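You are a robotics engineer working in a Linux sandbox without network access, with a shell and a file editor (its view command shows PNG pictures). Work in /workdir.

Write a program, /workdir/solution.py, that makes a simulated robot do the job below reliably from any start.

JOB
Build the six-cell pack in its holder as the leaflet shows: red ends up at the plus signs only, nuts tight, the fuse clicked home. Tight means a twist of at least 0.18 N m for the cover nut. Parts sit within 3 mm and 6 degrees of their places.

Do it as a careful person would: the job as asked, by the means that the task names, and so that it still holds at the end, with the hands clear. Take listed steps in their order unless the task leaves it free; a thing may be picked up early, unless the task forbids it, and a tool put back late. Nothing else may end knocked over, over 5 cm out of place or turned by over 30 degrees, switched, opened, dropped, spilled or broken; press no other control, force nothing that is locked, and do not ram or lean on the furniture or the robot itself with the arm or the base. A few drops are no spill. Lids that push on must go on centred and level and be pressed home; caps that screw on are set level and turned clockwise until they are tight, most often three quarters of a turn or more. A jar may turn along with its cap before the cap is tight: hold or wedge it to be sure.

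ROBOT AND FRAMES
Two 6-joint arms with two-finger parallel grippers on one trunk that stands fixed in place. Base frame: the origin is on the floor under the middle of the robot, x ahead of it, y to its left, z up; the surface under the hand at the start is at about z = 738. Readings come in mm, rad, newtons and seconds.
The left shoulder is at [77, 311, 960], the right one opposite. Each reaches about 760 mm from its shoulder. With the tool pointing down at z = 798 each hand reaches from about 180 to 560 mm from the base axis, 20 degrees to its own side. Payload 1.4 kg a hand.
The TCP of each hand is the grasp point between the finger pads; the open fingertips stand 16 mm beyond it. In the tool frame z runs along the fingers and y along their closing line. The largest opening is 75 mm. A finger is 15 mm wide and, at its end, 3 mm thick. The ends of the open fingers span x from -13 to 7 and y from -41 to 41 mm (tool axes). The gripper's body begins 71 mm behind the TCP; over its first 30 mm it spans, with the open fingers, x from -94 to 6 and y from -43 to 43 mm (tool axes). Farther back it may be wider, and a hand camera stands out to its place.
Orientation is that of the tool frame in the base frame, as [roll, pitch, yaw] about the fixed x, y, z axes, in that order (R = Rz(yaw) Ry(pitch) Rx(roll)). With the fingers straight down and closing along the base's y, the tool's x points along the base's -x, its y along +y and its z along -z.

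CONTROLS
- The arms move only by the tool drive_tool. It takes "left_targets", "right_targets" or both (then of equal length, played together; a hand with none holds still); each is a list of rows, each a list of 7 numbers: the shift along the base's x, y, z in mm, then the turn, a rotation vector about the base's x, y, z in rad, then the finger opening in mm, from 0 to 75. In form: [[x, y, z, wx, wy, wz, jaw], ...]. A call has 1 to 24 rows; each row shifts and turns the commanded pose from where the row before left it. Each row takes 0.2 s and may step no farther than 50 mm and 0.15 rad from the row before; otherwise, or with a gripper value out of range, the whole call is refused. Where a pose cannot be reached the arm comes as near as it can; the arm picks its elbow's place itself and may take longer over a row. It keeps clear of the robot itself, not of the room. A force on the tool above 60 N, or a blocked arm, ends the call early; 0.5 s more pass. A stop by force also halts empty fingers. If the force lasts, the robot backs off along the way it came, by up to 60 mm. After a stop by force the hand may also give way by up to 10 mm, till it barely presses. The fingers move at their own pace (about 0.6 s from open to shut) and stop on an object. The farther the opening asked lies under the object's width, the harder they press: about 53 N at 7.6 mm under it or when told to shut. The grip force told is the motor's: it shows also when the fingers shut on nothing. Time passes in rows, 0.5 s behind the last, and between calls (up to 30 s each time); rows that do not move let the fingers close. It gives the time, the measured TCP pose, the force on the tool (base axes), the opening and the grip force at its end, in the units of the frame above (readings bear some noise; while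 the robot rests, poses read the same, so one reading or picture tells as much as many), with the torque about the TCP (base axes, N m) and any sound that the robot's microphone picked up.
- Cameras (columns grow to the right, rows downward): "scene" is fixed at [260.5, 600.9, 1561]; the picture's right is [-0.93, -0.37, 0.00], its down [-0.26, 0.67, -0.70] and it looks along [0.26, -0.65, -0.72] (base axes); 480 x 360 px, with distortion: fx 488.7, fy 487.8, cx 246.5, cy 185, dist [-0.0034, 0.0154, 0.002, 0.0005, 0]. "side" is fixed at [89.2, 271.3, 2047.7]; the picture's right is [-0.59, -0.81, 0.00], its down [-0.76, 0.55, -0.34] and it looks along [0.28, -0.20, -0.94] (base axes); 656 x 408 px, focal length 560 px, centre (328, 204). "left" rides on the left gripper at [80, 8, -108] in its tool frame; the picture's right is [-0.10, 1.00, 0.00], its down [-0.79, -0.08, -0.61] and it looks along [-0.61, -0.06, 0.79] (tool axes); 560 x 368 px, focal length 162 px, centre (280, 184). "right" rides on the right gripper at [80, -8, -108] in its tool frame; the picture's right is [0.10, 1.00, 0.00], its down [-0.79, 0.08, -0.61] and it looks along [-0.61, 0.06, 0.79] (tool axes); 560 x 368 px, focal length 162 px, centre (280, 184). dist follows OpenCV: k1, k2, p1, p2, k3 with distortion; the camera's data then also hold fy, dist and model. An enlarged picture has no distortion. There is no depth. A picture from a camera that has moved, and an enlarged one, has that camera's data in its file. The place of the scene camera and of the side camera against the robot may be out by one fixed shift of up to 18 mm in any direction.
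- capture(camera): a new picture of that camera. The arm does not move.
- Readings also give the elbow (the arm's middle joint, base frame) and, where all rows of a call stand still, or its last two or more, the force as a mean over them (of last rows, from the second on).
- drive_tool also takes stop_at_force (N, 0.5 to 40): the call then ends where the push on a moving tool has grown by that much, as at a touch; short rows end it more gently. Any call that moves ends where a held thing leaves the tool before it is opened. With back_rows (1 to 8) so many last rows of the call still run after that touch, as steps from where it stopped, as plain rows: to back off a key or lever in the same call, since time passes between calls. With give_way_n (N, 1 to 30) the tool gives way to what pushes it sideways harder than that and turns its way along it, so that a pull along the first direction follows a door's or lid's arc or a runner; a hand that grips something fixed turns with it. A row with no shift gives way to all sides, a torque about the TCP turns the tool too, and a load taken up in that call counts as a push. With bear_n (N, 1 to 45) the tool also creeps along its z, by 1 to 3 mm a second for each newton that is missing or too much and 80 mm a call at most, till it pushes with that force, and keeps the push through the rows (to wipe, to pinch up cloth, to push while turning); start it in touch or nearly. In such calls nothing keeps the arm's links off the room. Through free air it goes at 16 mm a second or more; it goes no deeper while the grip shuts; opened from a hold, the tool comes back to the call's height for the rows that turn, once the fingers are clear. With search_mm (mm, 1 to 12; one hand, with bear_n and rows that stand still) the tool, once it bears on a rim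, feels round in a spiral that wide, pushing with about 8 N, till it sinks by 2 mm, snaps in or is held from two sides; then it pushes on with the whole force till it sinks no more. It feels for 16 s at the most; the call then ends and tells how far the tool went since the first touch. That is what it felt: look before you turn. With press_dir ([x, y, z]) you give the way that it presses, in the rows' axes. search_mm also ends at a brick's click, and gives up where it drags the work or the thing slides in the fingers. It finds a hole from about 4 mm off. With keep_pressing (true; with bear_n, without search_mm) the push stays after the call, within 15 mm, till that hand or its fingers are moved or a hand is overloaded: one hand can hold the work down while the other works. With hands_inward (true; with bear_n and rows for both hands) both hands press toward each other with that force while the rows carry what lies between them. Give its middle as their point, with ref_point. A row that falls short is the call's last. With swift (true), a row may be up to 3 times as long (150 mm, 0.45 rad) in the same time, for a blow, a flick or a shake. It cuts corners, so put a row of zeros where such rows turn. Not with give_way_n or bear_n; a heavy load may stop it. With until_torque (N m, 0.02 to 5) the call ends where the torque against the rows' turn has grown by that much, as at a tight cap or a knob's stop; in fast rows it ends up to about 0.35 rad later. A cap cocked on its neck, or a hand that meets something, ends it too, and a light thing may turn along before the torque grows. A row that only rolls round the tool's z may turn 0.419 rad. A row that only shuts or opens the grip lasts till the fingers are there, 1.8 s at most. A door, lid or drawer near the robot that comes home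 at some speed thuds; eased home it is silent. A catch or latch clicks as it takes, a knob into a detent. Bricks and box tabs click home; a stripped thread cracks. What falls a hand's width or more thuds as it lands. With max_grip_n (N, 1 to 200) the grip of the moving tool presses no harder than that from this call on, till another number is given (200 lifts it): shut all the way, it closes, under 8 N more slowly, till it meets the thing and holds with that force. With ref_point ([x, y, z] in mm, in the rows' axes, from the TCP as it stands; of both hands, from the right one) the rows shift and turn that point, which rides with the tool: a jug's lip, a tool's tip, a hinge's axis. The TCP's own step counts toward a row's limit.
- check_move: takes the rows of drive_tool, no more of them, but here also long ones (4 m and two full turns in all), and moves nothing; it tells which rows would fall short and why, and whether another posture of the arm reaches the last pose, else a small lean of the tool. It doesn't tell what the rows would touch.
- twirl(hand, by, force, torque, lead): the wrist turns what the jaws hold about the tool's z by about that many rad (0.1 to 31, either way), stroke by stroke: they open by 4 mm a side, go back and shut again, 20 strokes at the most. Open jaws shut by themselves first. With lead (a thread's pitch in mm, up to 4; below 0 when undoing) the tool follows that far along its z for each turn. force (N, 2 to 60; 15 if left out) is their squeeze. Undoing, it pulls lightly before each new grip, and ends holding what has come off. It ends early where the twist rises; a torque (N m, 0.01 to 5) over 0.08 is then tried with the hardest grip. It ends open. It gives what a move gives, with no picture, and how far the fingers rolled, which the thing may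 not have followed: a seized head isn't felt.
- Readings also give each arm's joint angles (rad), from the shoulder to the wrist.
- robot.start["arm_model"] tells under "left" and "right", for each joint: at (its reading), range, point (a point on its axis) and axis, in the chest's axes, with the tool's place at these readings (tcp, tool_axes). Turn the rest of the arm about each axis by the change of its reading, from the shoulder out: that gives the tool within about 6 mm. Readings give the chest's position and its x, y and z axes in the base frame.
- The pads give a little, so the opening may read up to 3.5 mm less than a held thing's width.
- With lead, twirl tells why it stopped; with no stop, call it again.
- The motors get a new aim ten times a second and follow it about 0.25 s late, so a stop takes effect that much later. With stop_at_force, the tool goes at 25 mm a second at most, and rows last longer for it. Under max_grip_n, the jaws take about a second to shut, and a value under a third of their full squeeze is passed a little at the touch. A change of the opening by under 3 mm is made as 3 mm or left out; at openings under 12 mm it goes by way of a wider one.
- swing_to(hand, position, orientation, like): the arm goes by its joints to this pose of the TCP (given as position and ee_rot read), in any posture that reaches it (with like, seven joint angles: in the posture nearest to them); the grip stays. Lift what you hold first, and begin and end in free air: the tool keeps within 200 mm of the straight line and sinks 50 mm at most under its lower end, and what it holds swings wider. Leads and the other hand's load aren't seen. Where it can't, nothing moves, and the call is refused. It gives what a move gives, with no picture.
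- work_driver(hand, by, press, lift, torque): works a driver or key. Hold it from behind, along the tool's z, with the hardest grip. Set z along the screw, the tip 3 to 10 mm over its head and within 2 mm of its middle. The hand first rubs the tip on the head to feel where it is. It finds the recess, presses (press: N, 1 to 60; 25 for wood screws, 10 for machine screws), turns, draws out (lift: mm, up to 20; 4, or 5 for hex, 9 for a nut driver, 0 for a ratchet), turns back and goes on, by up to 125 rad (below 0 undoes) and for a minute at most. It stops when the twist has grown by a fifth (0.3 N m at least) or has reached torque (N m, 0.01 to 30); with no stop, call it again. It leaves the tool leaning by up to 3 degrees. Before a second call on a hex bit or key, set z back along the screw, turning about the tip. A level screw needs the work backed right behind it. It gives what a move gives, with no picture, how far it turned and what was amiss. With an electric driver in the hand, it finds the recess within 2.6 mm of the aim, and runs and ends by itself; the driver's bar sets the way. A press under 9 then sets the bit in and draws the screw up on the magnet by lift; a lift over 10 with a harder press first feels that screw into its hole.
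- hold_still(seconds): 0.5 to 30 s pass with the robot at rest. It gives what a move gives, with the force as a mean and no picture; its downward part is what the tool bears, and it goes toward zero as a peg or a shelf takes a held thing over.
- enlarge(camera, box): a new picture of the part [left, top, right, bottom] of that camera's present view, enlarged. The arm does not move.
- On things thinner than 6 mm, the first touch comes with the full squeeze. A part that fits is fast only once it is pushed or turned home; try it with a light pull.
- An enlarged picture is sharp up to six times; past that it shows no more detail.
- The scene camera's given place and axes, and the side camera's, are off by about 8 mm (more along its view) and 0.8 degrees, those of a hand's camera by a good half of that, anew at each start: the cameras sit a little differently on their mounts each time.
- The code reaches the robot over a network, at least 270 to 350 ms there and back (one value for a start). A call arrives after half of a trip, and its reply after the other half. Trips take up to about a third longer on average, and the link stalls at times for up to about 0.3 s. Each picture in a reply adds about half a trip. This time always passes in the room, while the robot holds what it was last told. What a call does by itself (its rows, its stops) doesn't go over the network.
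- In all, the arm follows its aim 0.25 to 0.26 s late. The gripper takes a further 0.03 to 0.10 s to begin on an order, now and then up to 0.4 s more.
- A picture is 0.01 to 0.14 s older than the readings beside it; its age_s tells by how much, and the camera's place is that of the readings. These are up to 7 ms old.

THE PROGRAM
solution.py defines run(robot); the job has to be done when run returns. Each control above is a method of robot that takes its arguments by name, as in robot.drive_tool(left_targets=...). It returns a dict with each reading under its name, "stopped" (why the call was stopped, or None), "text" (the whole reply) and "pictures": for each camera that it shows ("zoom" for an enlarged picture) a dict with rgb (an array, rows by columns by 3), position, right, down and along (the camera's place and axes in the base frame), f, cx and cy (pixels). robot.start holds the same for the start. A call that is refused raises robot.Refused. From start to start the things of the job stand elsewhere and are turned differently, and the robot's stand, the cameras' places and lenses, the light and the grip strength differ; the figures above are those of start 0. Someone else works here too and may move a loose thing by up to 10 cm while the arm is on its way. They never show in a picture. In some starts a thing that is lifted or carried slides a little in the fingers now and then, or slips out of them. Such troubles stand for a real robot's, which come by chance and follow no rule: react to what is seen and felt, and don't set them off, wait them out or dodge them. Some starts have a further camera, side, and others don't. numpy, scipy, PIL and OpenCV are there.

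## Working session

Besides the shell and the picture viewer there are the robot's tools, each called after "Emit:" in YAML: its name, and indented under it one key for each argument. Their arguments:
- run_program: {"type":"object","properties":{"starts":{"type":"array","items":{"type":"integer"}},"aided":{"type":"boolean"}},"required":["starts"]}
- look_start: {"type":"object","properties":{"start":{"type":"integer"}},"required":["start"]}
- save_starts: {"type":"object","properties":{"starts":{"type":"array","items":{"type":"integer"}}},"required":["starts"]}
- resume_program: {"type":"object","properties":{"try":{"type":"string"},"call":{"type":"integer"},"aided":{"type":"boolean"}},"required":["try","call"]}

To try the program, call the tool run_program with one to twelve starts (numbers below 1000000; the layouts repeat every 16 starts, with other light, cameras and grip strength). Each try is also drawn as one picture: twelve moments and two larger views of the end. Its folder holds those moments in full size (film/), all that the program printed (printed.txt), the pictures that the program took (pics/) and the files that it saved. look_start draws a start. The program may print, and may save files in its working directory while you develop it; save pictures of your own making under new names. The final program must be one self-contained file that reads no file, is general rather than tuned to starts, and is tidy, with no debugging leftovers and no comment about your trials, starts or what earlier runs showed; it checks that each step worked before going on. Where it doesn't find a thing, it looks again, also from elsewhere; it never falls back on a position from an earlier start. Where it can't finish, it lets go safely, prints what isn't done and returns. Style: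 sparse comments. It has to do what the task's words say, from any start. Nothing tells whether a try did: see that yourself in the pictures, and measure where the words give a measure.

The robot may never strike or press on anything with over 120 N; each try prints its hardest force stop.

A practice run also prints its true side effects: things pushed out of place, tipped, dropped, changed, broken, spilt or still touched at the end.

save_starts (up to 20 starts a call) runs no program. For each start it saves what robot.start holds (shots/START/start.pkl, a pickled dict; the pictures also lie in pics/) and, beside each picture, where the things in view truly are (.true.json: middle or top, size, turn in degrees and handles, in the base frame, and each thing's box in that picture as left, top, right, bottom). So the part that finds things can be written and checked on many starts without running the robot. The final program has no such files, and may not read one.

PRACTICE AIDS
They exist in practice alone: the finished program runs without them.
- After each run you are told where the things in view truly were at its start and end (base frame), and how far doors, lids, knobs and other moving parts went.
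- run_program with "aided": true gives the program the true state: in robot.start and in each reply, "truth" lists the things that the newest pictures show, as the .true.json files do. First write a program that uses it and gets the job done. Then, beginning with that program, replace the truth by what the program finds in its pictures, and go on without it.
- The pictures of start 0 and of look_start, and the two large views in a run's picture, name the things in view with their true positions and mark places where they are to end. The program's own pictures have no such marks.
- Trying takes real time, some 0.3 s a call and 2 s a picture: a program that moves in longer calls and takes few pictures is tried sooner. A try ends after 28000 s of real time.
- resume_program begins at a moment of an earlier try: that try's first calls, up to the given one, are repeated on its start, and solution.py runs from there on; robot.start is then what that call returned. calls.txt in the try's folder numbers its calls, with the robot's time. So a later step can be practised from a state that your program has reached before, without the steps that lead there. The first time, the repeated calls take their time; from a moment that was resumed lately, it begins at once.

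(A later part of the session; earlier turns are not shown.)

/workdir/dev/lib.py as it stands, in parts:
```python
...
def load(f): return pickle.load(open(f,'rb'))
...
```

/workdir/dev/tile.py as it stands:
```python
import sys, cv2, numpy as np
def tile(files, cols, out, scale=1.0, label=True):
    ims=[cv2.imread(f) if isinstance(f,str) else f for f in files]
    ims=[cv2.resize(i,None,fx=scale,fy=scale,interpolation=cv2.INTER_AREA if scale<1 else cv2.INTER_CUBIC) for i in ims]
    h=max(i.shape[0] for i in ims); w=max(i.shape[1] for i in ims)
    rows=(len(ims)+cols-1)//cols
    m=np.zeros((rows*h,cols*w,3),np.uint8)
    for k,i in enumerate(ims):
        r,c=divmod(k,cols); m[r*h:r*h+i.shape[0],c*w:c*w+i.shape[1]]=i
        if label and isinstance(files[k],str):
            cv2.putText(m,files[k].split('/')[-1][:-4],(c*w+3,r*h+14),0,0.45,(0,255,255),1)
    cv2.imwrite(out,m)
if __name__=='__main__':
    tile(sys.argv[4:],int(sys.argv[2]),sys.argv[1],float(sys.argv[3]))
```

```bash
cd /workdir; ls; wc -l src/* dev/*
```

```text
dev
out
pics
runs
shots
solution.py
src
start0
    122 src/a_geom.py
    263 src/b_vision.py
     63 src/c_shapes.py
      0 dev/__pycache__
     40 dev/arm0.py
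     42 dev/armerr.py
      9 dev/cal0.py
     30 dev/fitcase.py
     42 dev/fitfing.py
     40 dev/fitparts.py
     46 dev/kin.py
     18 dev/kin0.py
     42 dev/lib.py
     20 dev/mont.py
      9 dev/plot.py
     14 dev/steps.py
     14 dev/tile.py
     34 dev/tri0.py
    848 totalwc: dev/__pycache__: Is a directory
```

```bash
cd /workdir; cat src/a_geom.py; cat src/b_vision.py
```

```text
"""Builds the six-cell pack: cells, contact board, cover, nuts, fuse."""
import itertools

import cv2
import numpy as np
from scipy.spatial import ConvexHull
from scipy.spatial.transform import Rotation

# ---------------------------------------------------------------- geometry

EX, EY, EZ = np.eye(3)
norm = np.linalg.norm
rad = np.radians


def unit(v):
    return v / np.maximum(norm(v, axis=-1, keepdims=True), 1e-9)


def rot(v):
    return Rotation.from_rotvec(v).as_matrix()


def rotvec(R):
    return Rotation.from_matrix(R[:3, :3]).as_rotvec()


def pose(p=(0, 0, 0), R=np.eye(3)):
    T = np.eye(4)
    T[:3, :3], T[:3, 3] = R, p
    return T


def flat(p, yaw=0.0):
    return pose(p, rot(EZ * yaw))


def inv(T):
    return pose(-T[:3, :3].T @ T[:3, 3], T[:3, :3].T)


def apply(T, X):
    return np.asarray(X, float) @ T[:3, :3].T + T[:3, 3]


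def twist(v):
    return pose(v[:3], rot(v[3:]))


def untwist(T):
    return np.r_[T[:3, 3], rotvec(T)]


def shifted(T, d):
    return pose(T[:3, 3] + d, T[:3, :3])


def turned(T, v, about):
    return pose(about + rot(v) @ (T[:3, 3] - about), rot(v) @ T[:3, :3])


def between(a, b):
    """The shortest rotation vector that takes direction a to direction b."""
    c = np.cross(a, b)
    return unit(c) * np.arctan2(norm(c), a @ b)


def wrap(a, period=2 * np.pi):
    return (a + period / 2) % period - period / 2


def heading(v):
    return np.arctan2(v[1], v[0])


def tool(p, yaw, tilt):
    """Fingers closing level, leaning by tilt toward the heading yaw."""
    return pose(p, rot(EZ * yaw) @ rot(-EY * tilt) @ np.diag([-1.0, 1.0, -1.0]))


# -------------------------------------------------------------- kinematics

SIDE = {"left": 1.0, "right": -1.0}
Q_LOW = np.array([-2.58, -1.535, 0.55, -1.535, 0.035, -2.059])
Q_HIGH = np.array([3.01, 2.059, 3.054, 1.535, 3.106, 2.059])
FLANGE = pose((-44, 0, -166.3), np.diag([-1.0, 1.0, -1.0]))


def links(hand, q):
    s, a = SIDE[hand], q - np.pi / 2
    steps = [((60, 300 * s, 960), -s * q[0] * EZ), ((20, 0, 0), q[1] * EY), ((0, 0, 264), a[2] * EY),
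             ((245, 0, 60), a[3] * EY), ((0, 0, -74), s * a[4] * EX), ((0, 0, 0), s * q[5] * EZ)]
    turns = rot([v for _, v in steps])
    frames = [pose(p, R) for (p, _), R in zip(steps, turns)] + [FLANGE]
    return list(itertools.accumulate(frames, np.matmul))


def forward(hand, q):
    return links(hand, q)[-1]


def joints(hand, T):
    s, fore = SIDE[hand], np.hypot(245, 60)
    wrist = T[:3, 3] - 166.3 * T[:3, 2] - 44 * T[:3, 0] - (60, 300 * s, 960)
    azimuth = heading(wrist)
    wrist, x, z = np.array([wrist, T[:3, 0], T[:3, 2]]) @ rot(EZ * azimuth)
    pitch, lean = np.arctan2(-z[0], -z[2]), np.arcsin(np.clip(z[1], -1, 1))
    out, up = wrist[0] + 74 * np.sin(pitch) - 20, wrist[2] + 74 * np.cos(pitch)
    span = np.hypot(out, up)
    if not 60 < span < 264 + fore:
        return None
    shoulder = np.arctan2(out, up) - np.arccos((264**2 + span**2 - fore**2) / (2 * 264 * span))
    elbow = np.pi - np.arccos((264**2 + fore**2 - span**2) / (2 * 264 * fore)) + np.arctan2(60, 245)
    x = x @ rot(EY * pitch) @ rot(EX * lean)
    return np.array([-s * azimuth, shoulder, elbow, pitch - shoulder - elbow + np.pi,
                     np.pi / 2 + s * lean, s * heading(-x)])


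def leeway(hand, T):
    """How far (rad) the tightest joint is from its end at this pose."""
    q = joints(hand, T)
    return -1.0 if q is None else min((q - Q_LOW).min(), (Q_HIGH - q).min())


# ------------------------------------------------- shapes and model fitting

PAINT = {
    "table": (125, 125, 128), "wood": (205, 160, 122), "block": (170, 138, 88), "white": (228, 228, 228),
    "case": (74, 74, 77), "hole": (22, 22, 22), "red": (200, 52, 50), "yellow": (235, 205, 85),
    "teal": (45, 125, 140), "green": (45, 125, 75), "orange": (245, 140, 50), "brass": (150, 120, 40),
    "lid": (68, 70, 75), "glass": (125, 140, 148), "finger": (38, 38, 38), "metal": (np.nan,) * 3,
}


def tone(rgb):
    return np.log(np.asarray(rgb, np.float32) + 14.0)


class Solid:
    """A convex piece: its bounding planes, and points along the edges that are worth looking for."""

    def __init__(self, corners, paint, lines=(), step=1.5):
        self.corners = np.array(corners, float)
        planes = ConvexHull(self.corners).equations
        planes = planes[np.unique(planes.round(5), axis=0, return_index=True)[1]]
        self.normals, self.offsets = planes[:, :3], -planes[:, 3]
        self.middle = self.corners.mean(0)
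        self.radius = norm(self.corners - self.middle, axis=1).max()
        self.paint = np.array(PAINT[paint], float)
        self.points, self.tangents, self.barrel = np.zeros((0, 3)), np.zeros((0, 3)), None
        for a, b in lines:
            a, b = np.array(a, float), np.array(b, float)
            n = max(2, int(round(norm(b - a) / step)))
            self.add(a + np.outer((np.arange(n) + 0.5) / n, b - a), np.tile(unit(b - a), (n, 1)))

    def add(self, points, tangents):
        self.points, self.tangents = np.vstack([self.points, points]), np.vstack([self.tangents, tangents])

    def edges(self, eye):
        if self.barrel is None:
            return self.points, self.tangents
        x, y, r, heights = self.barrel
        to_eye = eye[:2] - (x, y)
        spread = np.arccos(min(1.0, r / max(norm(to_eye), 1e-6)))
        sides = [np.c_[np.tile((x + r * np.cos(a), y + r * np.sin(a)), (len(heights), 1)), heights]
                 for a in (heading(to_eye) - spread, heading(to_eye) + spread)]
        return np.vstack([self.points, *sides]), np.vstack([self.tangents, np.tile(EZ, (2 * len(heights), 1))])


def box(middle, size, paint, step=1.5, quiet=False):
    signs = np.array(list(itertools.product((-1, 1), repeat=3)))
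    corners = np.array(middle) + signs * np.array(size) / 2
    thin = int(np.argmin(size))
    lines = [(corners[i], corners[j]) for i, j in itertools.combinations(range(8), 2)
             if (signs[i] != signs[j]).sum() == 1
             and (size[thin] > 0.3 or signs[i, thin] == signs[j, thin] == np.sign(middle[thin]))]
    return Solid(corners, paint, () if quiet else lines, step)


def drum(x, y, r, z0, z1, paint, step=1.5, rims=(0, 1), sides=True):
    a = np.arange(24) * np.pi / 12
    solid = Solid([(x + r * np.cos(t), y + r * np.sin(t), z) for t in a for z in (z0, z1)], paint)
    a = np.linspace(0, 2 * np.pi, max(12, int(round(2 * np.pi * r / step))), endpoint=False)
    for z in np.array((z0, z1))[list(rims)]:
        solid.add(np.c_[x + r * np.cos(a), y + r * np.sin(a), 0 * a + z], np.c_[-np.sin(a), np.cos(a), 0 * a])
    if sides:
        n = max(2, int(round((z1 - z0) / step)))
        solid.barrel = (x, y, r, z0 + (z1 - z0) * (np.arange(n) + 0.5) / n)
    return solid


def spot(x, y, r, z, paint, step=1.2):
    return drum(x, y, r, z - 0.05, z + 0.05, paint, step, rims=(1,), sides=False)


def corners_of(shape):
    return np.vstack([s.corners for s in shape])


def cast(shape, T, eye, rays, grow=0.0):
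    """Distance to the first hit along each unit ray, and the colour expected there."""
    eye, rays = apply(inv(T), eye), rays @ T[:3, :3]
    depth, colour = np.full(len(rays), np.inf), np.tile(np.array(PAINT["table"], float), (len(rays), 1))
    for s in shape:
        to_middle = s.middle - eye
        near = np.flatnonzero(to_middle @ to_middle - (rays @ to_middle) ** 2 < (s.radius + 2 * abs(grow)) ** 2)
        if not len(near):
            continue
        slope = rays[near] @ s.normals.T
        t = (s.offsets + grow - s.normals @ eye) / np.where(abs(slope) < 1e-9, 1e-9, slope)
        enter = np.where(slope < 0, t, -np.inf)
        first = enter.max(1)
        hit = (first < np.where(slope >= 0, t, np.inf).min(1)) & (first > 0) & (first < depth[near])
        upward = s.normals[enter[hit].argmax(1)] @ T[2, :3]
        depth[near[hit]] = first[hit]
        colour[near[hit]] = np.outer(0.58 + 0.42 * np.clip(upward, -0.3, 1), s.paint)
    return depth, colour


class View:
    """One picture, with the pose of its camera in the work frame."""

    def __init__(self, picture, T):
        self.rgb, self.T = picture["rgb"], T
        self.f = np.array([picture["f"], picture.get("fy", picture["f"])])
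        self.centre = np.array([picture["cx"], picture["cy"]]) - 0.5
        self.size = np.array(self.rgb.shape[1::-1])
        self.smooth = cv2.GaussianBlur(self.rgb.astype(np.float32), (0, 0), 0.7)

    def project(self, X):
        c = apply(inv(self.T), X)
        return self.centre + self.f * c[..., :2] / np.maximum(c[..., 2:], 1.0)

    def rays(self, uv):
        xy = (np.asarray(uv, float) - self.centre) / self.f
        return unit(np.concatenate([xy, np.ones_like(xy[..., :1])], -1)) @ self.T[:3, :3].T

    def on_level(self, uv, z):
        d = self.rays(uv)
        return self.T[:3, 3] + d * (z - self.T[2, 3]) / np.minimum(d[..., 2:], -1e-3)

    def inside(self, uv, border=3):
        return ((uv >= border) & (uv < self.size - 1 - border)).all(-1)

    def sample(self, image, uv):
        uv = uv.astype(np.float32)
        return cv2.remap(image, uv[..., 0], uv[..., 1], cv2.INTER_LINEAR, borderMode=cv2.BORDER_REPLICATE)


def shape_edges(shape, eye):
    return map(np.vstack, zip(*(s.edges(eye) for s in shape)))


class Outline:
    """The edges of a shape that a view should show, each with the change of colour across it."""

    def __init__(self, view, shape, T, others=(), border=3):
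        eye = view.T[:3, 3]
        points, tangents = shape_edges(shape, apply(inv(T), eye))
        X = apply(T, points)
        uv, reach = view.project(X), norm(X - eye, axis=1)
        along = view.project(X + 0.1 * tangents @ T[:3, :3].T) - uv
        keep = np.flatnonzero(view.inside(uv, border) & (norm(along, axis=1) > 0.025 * view.f[0] / reach))
        for body, at, grow in [(shape, T, -0.12), *others]:
            keep = keep[cast(body, at, eye, unit(X[keep] - eye), grow)[0] > reach[keep] - 0.3]
        normal = unit(along[keep]) @ [[0, 1], [-1, 0]]
        rays = view.rays(np.vstack([uv[keep] + 1.3 * normal, uv[keep] - 1.3 * normal]))
        depth, colour = cast(shape, T, eye, rays)
        for body, at, _ in others:
            d, c = cast(body, at, eye, rays)
            behind = (d < depth) & (d > np.tile(reach[keep], 2))
            depth[behind], colour[behind] = d[behind], c[behind]
        change = np.subtract(*np.split(tone(colour), 2))
        clear = ~(norm(change, axis=1) < 0.25)
        self.index, self.normal, self.change = keep[clear], normal[clear], np.nan_to_num(unit(change[clear]))
        self.points, self.uv = points[self.index], uv[self.index]
        self.unsigned = ~self.change.any(1)

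    def match(self, change):
        """How well each measured change of colour (edges by anything by 3) suits its edge, 0 to 1."""
        size = norm(change, axis=-1)
        agree = np.einsum("n...c,nc->n...", change, self.change) / (size + 1e-6)
        agree[self.unsigned] = 0.75
        return size / (size + 0.12) * np.clip(0.25 + 0.85 * agree, 0, 1)

    def candidates(self, view, span):
        """Offsets along the normals at which the picture has an edge, and their worth."""
        steps = np.arange(-span - 2, span + 2.1, 0.5)
        line = self.uv[:, None] + steps[:, None] * self.normal[:, None]
        side = (self.normal @ [[0, 1], [-1, 0]])[:, None]
        profile = sum(view.sample(view.smooth, line + k * side) for k in (-1.2, 0, 1.2)) / 3
        slope = norm(profile[:, 2:] - profile[:, :-2], axis=-1)
        before, here, after = slope[:, 1:-3], slope[:, 2:-2], slope[:, 3:-1]
        shades = tone(profile)
        worth = self.match(shades[:, 6:] - shades[:, :-6]) * ((here >= before) & (here > after))
        bend = np.minimum(before - 2 * here + after, -1e-6)
        return steps[3:-3] + 0.25 * np.clip((before - after) / bend, -1, 1), np.where(worth > 0.25, worth, 0)


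def pixel_slopes(view, T, points):
    """How each point's pixel moves when the body is shifted and turned in its own axes."""
    M = inv(view.T) @ T
    c = apply(M, points)
    J = np.zeros((len(c), 2, 3))
    J[:, 0, 0], J[:, 1, 1] = view.f[0] / c[:, 2], view.f[1] / c[:, 2]
    J[:, :, 2] = -view.f * c[:, :2] / c[:, 2:] ** 2
    J = J @ M[:3, :3]
    return np.concatenate([J, np.cross(points[:, None], J)], axis=2)


def spread(shift, turn, T=np.eye(4), frame=np.eye(4)):
    """Covariance of a body's pose (own axes) that is unsure by shift (mm) and turn (deg) about a frame."""
    M = inv(T) @ frame
    A = np.kron(np.eye(2), M[:3, :3])
    A[:3, 3:] = np.cross(M[:3, 3], M[:3, :3].T).T
    return A @ np.diag(np.r_[np.ones(3) * shift, np.ones(3) * rad(turn)] ** 2) @ A.T


class Fit:
    def __init__(self, T, score=0.0, count=0, info=np.zeros((6, 6))):
        self.T, self.score, self.count, self.info = T, score, count, info


def refine(views, shape, T, cov, others=(), spans=(8, 4, 2.5), prior=None):
    """Pulls a pose onto the edges in the views. score is the share of expected edges that are found."""
    prior, stiffness = T if prior is None else prior, np.linalg.inv(cov)
    for span in spans:
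        seen = []
        for view in views:
            outline = Outline(view, shape, T, others)
            if len(outline.uv):
                J = np.einsum("nk,nkj->nj", outline.normal, pixel_slopes(view, T, outline.points))
                seen.append((J, *outline.candidates(view, span)))
        if not seen:
            return Fit(T)
        J, offsets, worth = map(np.vstack, zip(*seen))
        rows, step, drift = np.arange(len(J)), np.zeros(6), untwist(inv(prior) @ T)
        for width in np.geomspace(0.6 * span, max(0.6, 0.15 * span), 8):
            miss = offsets - (J @ step)[:, None]
            weight = worth / (1 + (miss / width) ** 2) ** 2
            best = weight.argmax(1)
            miss, weight = miss[rows, best], weight[rows, best] / max(1.0, width**2)
            info = J.T @ (J * weight[:, None])
            step += np.linalg.solve(info + stiffness, J.T @ (weight * miss) - stiffness @ (drift + step))
        T = T @ twist(step)
    found = (abs(miss) < 1.0) & (worth[rows, best] > 0.3)
    return Fit(T, found.mean(), int(found.sum()), info)


def slide(view, shape, guesses, reach, others=(), keep=3):
    """Slides each guess across the picture by up to reach (px); gives the best poses with their scores."""
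    cell = max(1.5, reach / 22)
    shades = cv2.GaussianBlur(tone(view.rgb), (0, 0), 0.75 * cell)
    slopes = np.dstack([cv2.Sobel(shades, cv2.CV_32F, *d) * 0.3 * cell for d in ((1, 0), (0, 1))])
    slopes = np.pad(slopes, ((1, 1), (1, 1), (0, 0)))
    grid = np.arange(-reach, reach + 0.1, cell)
    shifts = np.array([s for s in itertools.product(grid, grid) if norm(s) <= reach + cell])
    results = []
    for T in guesses:
        outline = Outline(view, shape, T, others)
        if len(outline.uv) < 12:
            continue
        some = np.unique(np.linspace(0, len(outline.uv) - 1, 220).astype(int))
        outline.change, outline.unsigned = outline.change[some], outline.unsigned[some]
        at = np.clip(np.rint(outline.uv[some, None] + shifts).astype(int) + 1, 0, view.size + 1)
        g, n = slopes[at[..., 1], at[..., 0]], outline.normal[some, None].astype(np.float32)
        across = g[..., :3] * n[..., :1] + g[..., 3:] * n[..., 1:]
        askew = norm(g[..., 3:] * n[..., :1] - g[..., :3] * n[..., 1:], axis=-1)
        size = norm(across, axis=-1)
        score = (outline.match(across) * size**2 / (size**2 + 3 * askew**2 + 1e-9)).mean(0)
        middle = outline.uv.mean(0)
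        for _ in range(keep):
            k = score.argmax()
            turn = between(view.rays(middle), view.rays(middle + shifts[k]))
            results.append((float(score[k]), turned(T, turn, view.T[:3, 3])))
            score[norm(shifts - shifts[k], axis=1) < 3 * cell] = -1
    return sorted(results, key=lambda r: -r[0])[:keep]


def locate(view, shape, guesses, cov, reach, others=(), keep=3):
    """The best fit among the guesses, which may be off by reach (px) in the picture."""
    first = max(6.0, reach / 6)
    fits = [refine([view], shape, T, cov, others, (first, 5, 2.5))
            for _, T in slide(view, shape, guesses, reach, others, keep)]
    return max(fits, key=lambda f: f.score * np.sqrt(f.count), default=Fit(guesses[0]))
```

```bash
cd /workdir; cat src/c_shapes.py; cat dev/lib.py; cat dev/arm0.py; cat dev/cal0.py
```

```text
# ---------------------------------------------------------------- the things
# Holder and case: origin on the plate under the case's middle, x toward the yellow plug, signs at -y.

PLATE, DECK, PITCH, POST, POST_TOP = 8.6, 30.3, 24.5, 46.0, 95.2
CELL_R, CELL_H, CELL_SEAT = 10.5, 70.0, 5.0
BOARD_W, BOARD_H, COVER_H, SOCKET_H, NUT_H = 48.7, 6.0, 56.6, 11.6, 12.0
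BOTH = (-1, 1)

HOLDER = [box((0, 0, -PLATE / 2), (159.2, 109.7, PLATE), "wood", 2.5)]
HOLDER += [drum(71 * s, 46.3 * t, 3.5, 0, 1.5, "metal", rims=(1,), sides=False) for s in BOTH for t in BOTH]
HOLDER += [box((0, 33.6 * s, 4.6), (121, 4, 9.2), "white", 2.5) for s in BOTH]
HOLDER += [box((58.5 * s, 0, 4.6), (4, 63.2, 9.2), "white", 2.5) for s in BOTH]

CASE = [box((0, 0, DECK / 2), (109.3, 59.7, DECK), "case", 2), box((59.2, 0, 22), (9, 15.6, 8.2), "yellow")]
CASE += [drum(POST * s, 0, 2.35, DECK, POST_TOP, "metal", 2, rims=(1,)) for s in BOTH]
CASE += [spot(i * PITCH, s * PITCH / 2, 11.77, DECK, "hole", 2) for i in (-1, 0, 1) for s in BOTH]
CASE += [box((i * PITCH, -29.85, 20.1), (16.1, 0.1, 14.2), "red" if i else "white") for i in (-1, 0, 1)]
CASE += [box((s * PITCH, -29.85, 20.1), size, "white") for s in BOTH for size in ((10.5, 0.2, 2.7), (2.7, 0.2, 10.5))]
CASE += [box((0, -29.85, 20.1), (10.4, 0.2, 2.5), "hole")]

PLUS_CELL = [drum(0, 0, CELL_R, 0, 58.2, "teal"), drum(0, 0, CELL_R, 58.2, 68.3, "red", rims=()),
             drum(0, 0, 9.75, 68.3, 69.8, "red", 1, rims=(1,), sides=False), spot(0, 0, 8.05, 69.8, "white", 1),
             drum(0, 0, 4.0, 69.8, 70.4, "metal", 1, rims=(1,), sides=False)]
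MINUS_CELL = [drum(0, 0, CELL_R, 0.5, 11.8, "red"), drum(0, 0, CELL_R, 11.8, 69, "teal", rims=()),
              drum(0, 0, 9.75, 69, 70, "teal", 1, rims=(1,), sides=False), spot(0, 0, 8.03, 70, "metal", 0.7)]

BOARD = [box((0, 0, BOARD_H / 2), (102, BOARD_W, BOARD_H), "white"), box((0, 0, 6.9), (77.9, 46.3, 1.8), "green")]
BOARD += [box((i * PITCH, 0, 7.8), (6.9, 31.8, 0.1), "metal") for i in (-1, 0, 1)]
BOARD += [box((12.2 * s, 11.9 * t, 7.8), (6, 6.2, 0.1), "case") for s in BOTH for t in BOTH]
BOARD += [drum(POST * s, 0, 4.7, BOARD_H, 8.1, "brass", 1, rims=(1,), sides=False) for s in BOTH]
BOARD += [spot(POST * s, 0, 2.75, 8.1, "hole", 1) for s in BOTH]
BOARD += [box((44.8, 15.3 * s, 7.1), (10.9, 15.7, 2.2), "yellow") for s in BOTH]

COVER = [box((0, 0, 27.1), (110.3, 57.8, 54.2), "glass", 2), box((0, 0, 55.4), (110.3, 57.8, 2.4), "lid"),
         box((0, 0, COVER_H + SOCKET_H / 2), (32.8, 9.9, SOCKET_H), "lid", 1)]
COVER += [spot(POST * s, 0, 3.05, COVER_H, "metal", 0.8) for s in BOTH]

NUT = [drum(0, 0, 9, 0, 11, "red", 1, rims=(0,)), drum(0, 0, 8, 11, NUT_H, "red", 1, rims=(1,), sides=False),
       spot(0, 0, 2.85, NUT_H, "hole", 0.7)]

FUSE = [box((0, 0, 10.1), (29, 9, 20.2), "orange", 1)] + [box((7.9 * s, 0, -5.75), (7.6, 1, 11.5), "metal", 1) for s in BOTH]

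CELL_BLOCK = [box((0, 0, 13), (223.5, 51.8, 26), "block", 3)] + [spot(36 * i - 90, 0, 12, 26, "brass", 2) for i in range(6)]
FUSE_BLOCK = [box((0, 0, 3.4), (56, 45.7, 6.8), "block"), box((0, 0, 12.6), (36.7, 14.3, 11.7), "block")]


def fingers(opening):
    """Both fingers in the tool frame."""
    shape = []
    for s in BOTH:
        def at(x, out, z):
            return x, s * (opening / 2 + 0.0236 * (16 - z) + out), z

        tip, heel, bend, back = at(5.5, 0, 16), at(-5.5, 0, 16), at(-21, 0, 0), at(-52.5, 0, -45)
        outer, knee, root = at(5.5, 3, 16), at(6, 6.8, -10.8), at(7, 24.7, -62)
        shape.append(Solid([tip, heel, bend, back, outer, knee, at(-5.5, 3, 16), at(-21, 4.2, 0), at(-52.5, 5.7, -45),
                            at(6.7, 0, -45), at(6.7, 6.8, -45)], "finger",
                           [(tip, heel), (heel, bend), (bend, back), (outer, knee), (tip, outer)], 0.6))
        shape.append(Solid([knee, root, at(6, 0, -10.8), at(7, 0, -62), at(-60, 0, -62), at(-60, 24.7, -62)], "finger",
                           [(knee, root)]))
    return shape
import glob, pickle, json, sys, os, time
for _f in sorted(glob.glob('/workdir/src/[a-y]_*.py')):
    exec(compile(open(_f).read(), _f, 'exec'))
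np.set_printoptions(precision=2, suppress=True, linewidth=200)
from tile import tile
def load(f): return pickle.load(open(f,'rb'))
def campose(p):
    U,_,V=np.linalg.svd(np.c_[p['right'],p['down'],p['along']]); return pose(p['position'],U@V)
def overlay(view, items, k=2, others=(), img=None):
    im=cv2.resize(view.rgb[:,:,::-1],None,fx=k,fy=k,interpolation=cv2.INTER_CUBIC) if img is None else img
    for shape,T in items:
        o=Outline(view,shape,T,others)
        if not len(o.uv): continue
        off,w=o.candidates(view,2.5); good=((abs(off)<1)&(w>0.3)).any(1)
        for uv,g in zip(o.uv,good):
            cv2.circle(im,tuple(int(round(16*((c+0.5)*k-0.5))) for c in uv),16,(0,255,0) if g else (255,0,255),-1,cv2.LINE_AA,4)
    return im
def bundle(make, dims, items, fixed=(), rounds=3, cov=None, wprior=0.05):
    """items: list of [view, T, others]; adjusts dims jointly with the poses"""
    names=[n for n in dims if n not in fixed]
    for it in range(rounds):
        shape=make(**dims); H=np.eye(len(names))*wprior; g=np.zeros(len(names)); shapes={}
        for n in names:
            for e in (0.002,-0.002):
                s=make(**{**dims,n:dims[n]+e})
                if len(next(shape_edges(s,np.array([100.,50,100]))))==len(next(shape_edges(shape,np.array([100.,50,100])))): shapes[n]=(s,e); break
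        sc=[]
        for item in items:
            view,T,others=item[:3]; c=item[3] if len(item)>3 else spread(20,10)
            f=refine([view],shape,T,c,others,(4,2.5)); item[1]=T=f.T; sc.append(f.score)
            o=Outline(view,shape,T,others); sp=5 if it<rounds-2 else 3
            off,w=o.candidates(view,sp); wd=2.5 if it<rounds-2 else 1.0
            w=w/(1+(off/wd)**2)**2; b=w.argmax(1); r=np.arange(len(b)); off=off[r,b]; w=w[r,b]
            J=np.einsum('nk,nkj->nj',o.normal,pixel_slopes(view,T,o.points)); eye=apply(inv(T),view.T[:3,3])
            D=np.array([((view.project(apply(T,next(shape_edges(shapes[n][0],eye))[o.index]))-o.uv)*o.normal).sum(1)/shapes[n][1] for n in names]).T
            A=J.T@(J*w[:,None])+np.linalg.inv(c); B=J.T@(D*w[:,None]); Ai=np.linalg.inv(A)
            H+=D.T@(D*w[:,None])-B.T@Ai@B; g+=D.T@(w*off)-B.T@Ai@(J.T@(w*off))
        d=np.linalg.solve(H,g)
        for n,x in zip(names,d): dims[n]+=x
        print('round',it,'score',np.mean(sc).round(3),'step',abs(d).max().round(3))
    print({n:(round(float(dims[n]),2),round(float(s),2)) for n,s in zip(names,np.sqrt(np.diag(np.linalg.inv(H))))})
    return dims
import numpy as np, pickle, cv2
from kin import *
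class Rig:
    def __init__(s, robot):
        s.robot=robot; s.r=robot.start; s.jaw={h:75. for h in SIDE}; s.n=0; s.log=open('log.txt','w'); s.shots=[]
    def say(s,*a): print(*a,file=s.log,flush=True)
    def T(s,h): return pose(Rot.from_euler('xyz',s.r[h+'_ee_rot']).as_matrix(),s.r[h+'_position'])
    def q(s,h): return np.delete(s.r[h+'_joint angles'],2)
    def play(s,h,poses,**kw):
        rows=[np.r_[b[:3,3]-a[:3,3],Rot.from_matrix(b[:3,:3]@a[:3,:3].T).as_rotvec(),s.jaw[h]].tolist() for a,b in zip(poses,poses[1:])]
        for i in range(0,len(rows),24):
            s.r=s.robot.drive_tool(**{h+'_targets':rows[i:i+24]},**kw)
            if s.r['stopped'] or 'reach' in s.r['text']: s.say('!!',s.r['stopped'],[l for l in s.r['text'].split('\n') if 'reach' in l])
            if s.r['stopped']: break
    def go(s,h,T,step=35,fix=0):
        A=s.T(h); qa,qb=ik(h,A),ik(h,T)
        assert margin(h,T)>0,(h,T,qb)
        n=1
        while True:
            P=[fk(h,qa+(qb-qa)*t) for t in np.linspace(0,1,n+1)]
            if all(np.linalg.norm(b[:3,3]-a[:3,3])<step and Rot.from_matrix(b[:3,:3]@a[:3,:3].T).magnitude()<0.14 for a,b in zip(P,P[1:])): break
            n+=1
        s.play(h,P)
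        for i in range(fix): s.play(h,[s.T(h),T])
    def grip(s,h,w,**kw):
        s.jaw[h]=w; s.r=s.robot.drive_tool(**{h+'_targets':[[0,0,0,0,0,0,w]]},**kw)
    def shot(s,cam,box=None,tag=''):
        p=(s.robot.enlarge(camera=cam,box=[int(round(b)) for b in box]) if box is not None else s.robot.capture(camera=cam))
        truth=p.get('truth'); p=dict(p['pictures']['zoom' if box is not None else cam])
        p.update(cam=cam,tag=tag,truth=truth,read={k:v for k,v in s.r.items() if k not in('pictures','text','arm_model')},box=box)
        pickle.dump(p,open(f's{s.n:03d}.pkl','wb')); cv2.imwrite(f's{s.n:03d}.png',p['rgb'][:,:,::-1]); s.n+=1
        return p
def project(p,X):
    d=np.atleast_2d(X)-p['position']; z=d@p['along']
    return np.c_[p['cx']+p['f']*(d@p['right'])/z,p['cy']+p['f']*(d@p['down'])/z]
def box_for(p,X,pad=4):
    uv=project(p,X); H,W=p['rgb'].shape[:2]
    a=np.maximum(uv.min(0)-pad,0); b=np.minimum(uv.max(0)+pad,[W,H]); return [*a,*b]
def cube(c,r):
    return np.array(c)+np.array([[i,j,k] for i in(-1,1) for j in(-1,1) for k in(-1,1)])*r
from lib import *
MOUNT={'left':twist(np.array([78.9964, 7.7302, -106.478, -0.497, -0.5479, 1.6016])),'right':twist(np.array([80.2009, -6.5984, -108.9239, -0.5329, -0.4844, 1.4149]))}
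CAL={'left':(rad([-0.19,0.26,0.45,1.01,0.97,-1.02]),np.r_[-4.65,-0.37,5.23,rad([-0.06,0.13,0.36])]),'right':(rad([-0.19,-0.11,0.62,0.04,-1.,0.4]),np.r_[-4.53,-1.43,1.33,rad([-0.01,-0.1,0.12])])}
H0=flat([530.55,-75.5,747],rad(-97))
def view0(f):
    p=load(f); h=p['cam']; q=joints(h,campose(p)@inv(MOUNT[h]))
    return View(p,H0@inv(twist(np.r_[-1.97,-3.2,0,rad([-0.32,-0.16,0.6])]))@inv(H0)@forward(h,q+CAL[h][0])@MOUNT[h]@twist(CAL[h][1]))
import inspect
def defaults(make): return {k:float(v.default) for k,v in inspect.signature(make).parameters.items() if v.default is not inspect._empty}
```

View /workdir/start0/pics/000_scene.png

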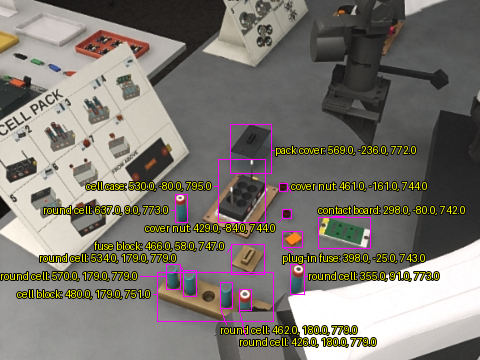

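View /workdir/start0/pics/000_right.png

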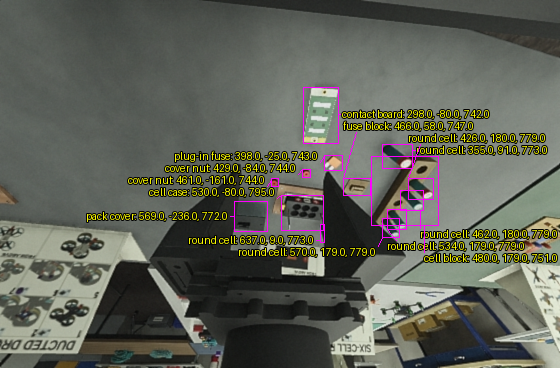

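```bash
cd /workdir; ls out runs runs/* | head -150; ls shots/0 shots/0/pics; python -c "
import json
d=json.load(open('shots/0/pics/000_side.true.json'))
print(json.dumps(d)[:5000])
"
```

```text
out:
a.png
b.png
case.pkl
m_scene0.png
m_scene1.png
m_side0.png
m_side1.png
steps.pkl

runs:
002_start0
003_start0
004_start0
005_start0
006_start0
007_start3

runs/002_start0:
calls.txt
film
film.png
pics
printed.txt
solution.py
z0.png
z1.png
z10.png
z11.png
z12.png
z13.png
z2.png
z3.png
z4.png
z5.png
z6.png
z7.png
z8.png
z9.png

runs/003_start0:
calls.txt
film
film.png
pics
printed.txt
solution.py

runs/004_start0:
calls.txt
film
film.png
log.txt
pics
printed.txt
s000.pkl
s000.png
s001.pkl
s001.png
s002.pkl
s002.png
s003.pkl
s003.png
s004.pkl
s004.png
s005.pkl
s005.png
s006.pkl
s006.png
s007.pkl
s007.png
s008.pkl
s008.png
s009.pkl
s009.png
s010.pkl
s010.png
s011.pkl
s011.png
s012.pkl
s012.png
s013.pkl
s013.png
s014.pkl
s014.png
s015.pkl
s015.png
s016.pkl
s016.png
s017.pkl
s017.png
s018.pkl
s018.png
s019.pkl
s019.png
s020.pkl
s020.png
s021.pkl
s021.png
s022.pkl
s022.png
s023.pkl
s023.png
s024.pkl
s024.png
s025.pkl
s025.png
s026.pkl
s026.png
s027.pkl
s027.png
s028.pkl
s028.png
s029.pkl
s029.png
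s030.pkl
s030.png
s031.pkl
s031.png
s032.pkl
s032.png
s033.pkl
s033.png
s034.pkl
s034.png
s035.pkl
s035.png
s036.pkl
s036.png
s037.pkl
s037.png
s038.pkl
s038.png
s039.pkl
s039.png
s040.pkl
s040.png
s041.pkl
s041.png
s042.pkl
s042.png
s043.pkl
s043.png
s044.pkl
s044.png
s045.pkl
s045.png
s046.pkl
s046.png
s047.pkl
shots/0:
pics
start.pkl

shots/0/pics:
000_left.json
000_left.png
000_left.true.json
000_right.json
000_right.png
000_right.true.json
000_scene.json
000_scene.png
000_scene.true.json
000_side.json
000_side.png
000_side.true.json
{"time_s": 0.0, "things": [{"name": "round cell", "centre": [355.0, 91.0, 773.0], "size": [21.0, 21.0, 70.0], "yaw": 73.0, "tilt": 0, "foot_top_z": [738.0, 808.0], "box": [321, 252, 330, 268]}, {"name": "round cell", "centre": [462.0, 180.0, 779.0], "size": [21.0, 21.0, 70.0], "yaw": 180.0, "tilt": 180, "foot_top_z": [744.0, 814.0], "box": [261, 236, 273, 251]}, {"name": "round cell", "centre": [426.0, 180.0, 779.0], "size": [21.0, 21.0, 70.0], "yaw": 180.0, "tilt": 0, "foot_top_z": [744.0, 814.0], "box": [270, 249, 281, 263]}, {"name": "round cell", "centre": [534.0, 179.0, 779.0], "size": [21.0, 21.0, 70.0], "yaw": 180.0, "tilt": 180, "foot_top_z": [744.0, 814.0], "box": [244, 212, 256, 227]}, {"name": "round cell", "centre": [637.0, 9.0, 773.0], "size": [21.0, 21.0, 70.0], "yaw": -22.0, "tilt": 0, "foot_top_z": [738.0, 808.0], "box": [280, 141, 290, 161]}, {"name": "round cell", "centre": [570.0, 179.0, 779.0], "size": [21.0, 21.0, 70.0], "yaw": 180.0, "tilt": 180, "foot_top_z": [744.0, 814.0], "box": [235, 200, 248, 216]}, {"name": "contact board", "centre": [298.0, -80.0, 742.0], "size": [102.0, 49.0, 8.0], "yaw": 0.0, "tilt": 0, "foot_top_z": [738.0, 746.0], "box": [376, 219, 419, 264]}, {"name": "pack cover", "centre": [569.0, -236.0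, 772.0], "size": [110.0, 58.0, 67.0], "yaw": 86.0, "tilt": 0, "foot_top_z": [738.0, 805.0], "box": [355, 96, 400, 144]}, {"name": "cover nut", "centre": [429.0, -84.0, 744.0], "size": [18.0, 18.0, 12.0], "yaw": 43.0, "tilt": 0, "foot_top_z": [738.0, 750.0], "box": [362, 194, 369, 202]}, {"name": "cover nut", "centre": [461.0, -161.0, 744.0], "size": [18.0, 18.0, 12.0], "yaw": 156.0, "tilt": 0, "foot_top_z": [738.0, 750.0], "box": [378, 167, 386, 175]}, {"name": "plug-in fuse", "centre": [398.0, -25.0, 743.0], "size": [29.0, 9.0, 32.0], "yaw": -121.0, "tilt": 90, "foot_top_z": [738.0, 747.0], "box": [348, 215, 360, 229]}, {"name": "cell case", "centre": [530.0, -80.0, 795.0], "size": [119.0, 60.0, 95.0], "yaw": -97.0, "tilt": 0, "foot_top_z": [747.0, 843.0], "box": [313, 143, 364, 188]}, {"name": "fuse block", "centre": [466.0, 58.0, 747.0], "size": [56.0, 46.0, 18.0], "yaw": -97.0, "tilt": 0, "foot_top_z": [738.0, 756.0], "box": [295, 206, 324, 233]}, {"name": "cell block", "centre": [480.0, 179.0, 751.0], "size": [224.0, 52.0, 26.0], "yaw": 0.0, "tilt": 0, "foot_top_z": [738.0, 764.0], "box": [229, 199, 300, 287]}]}
```

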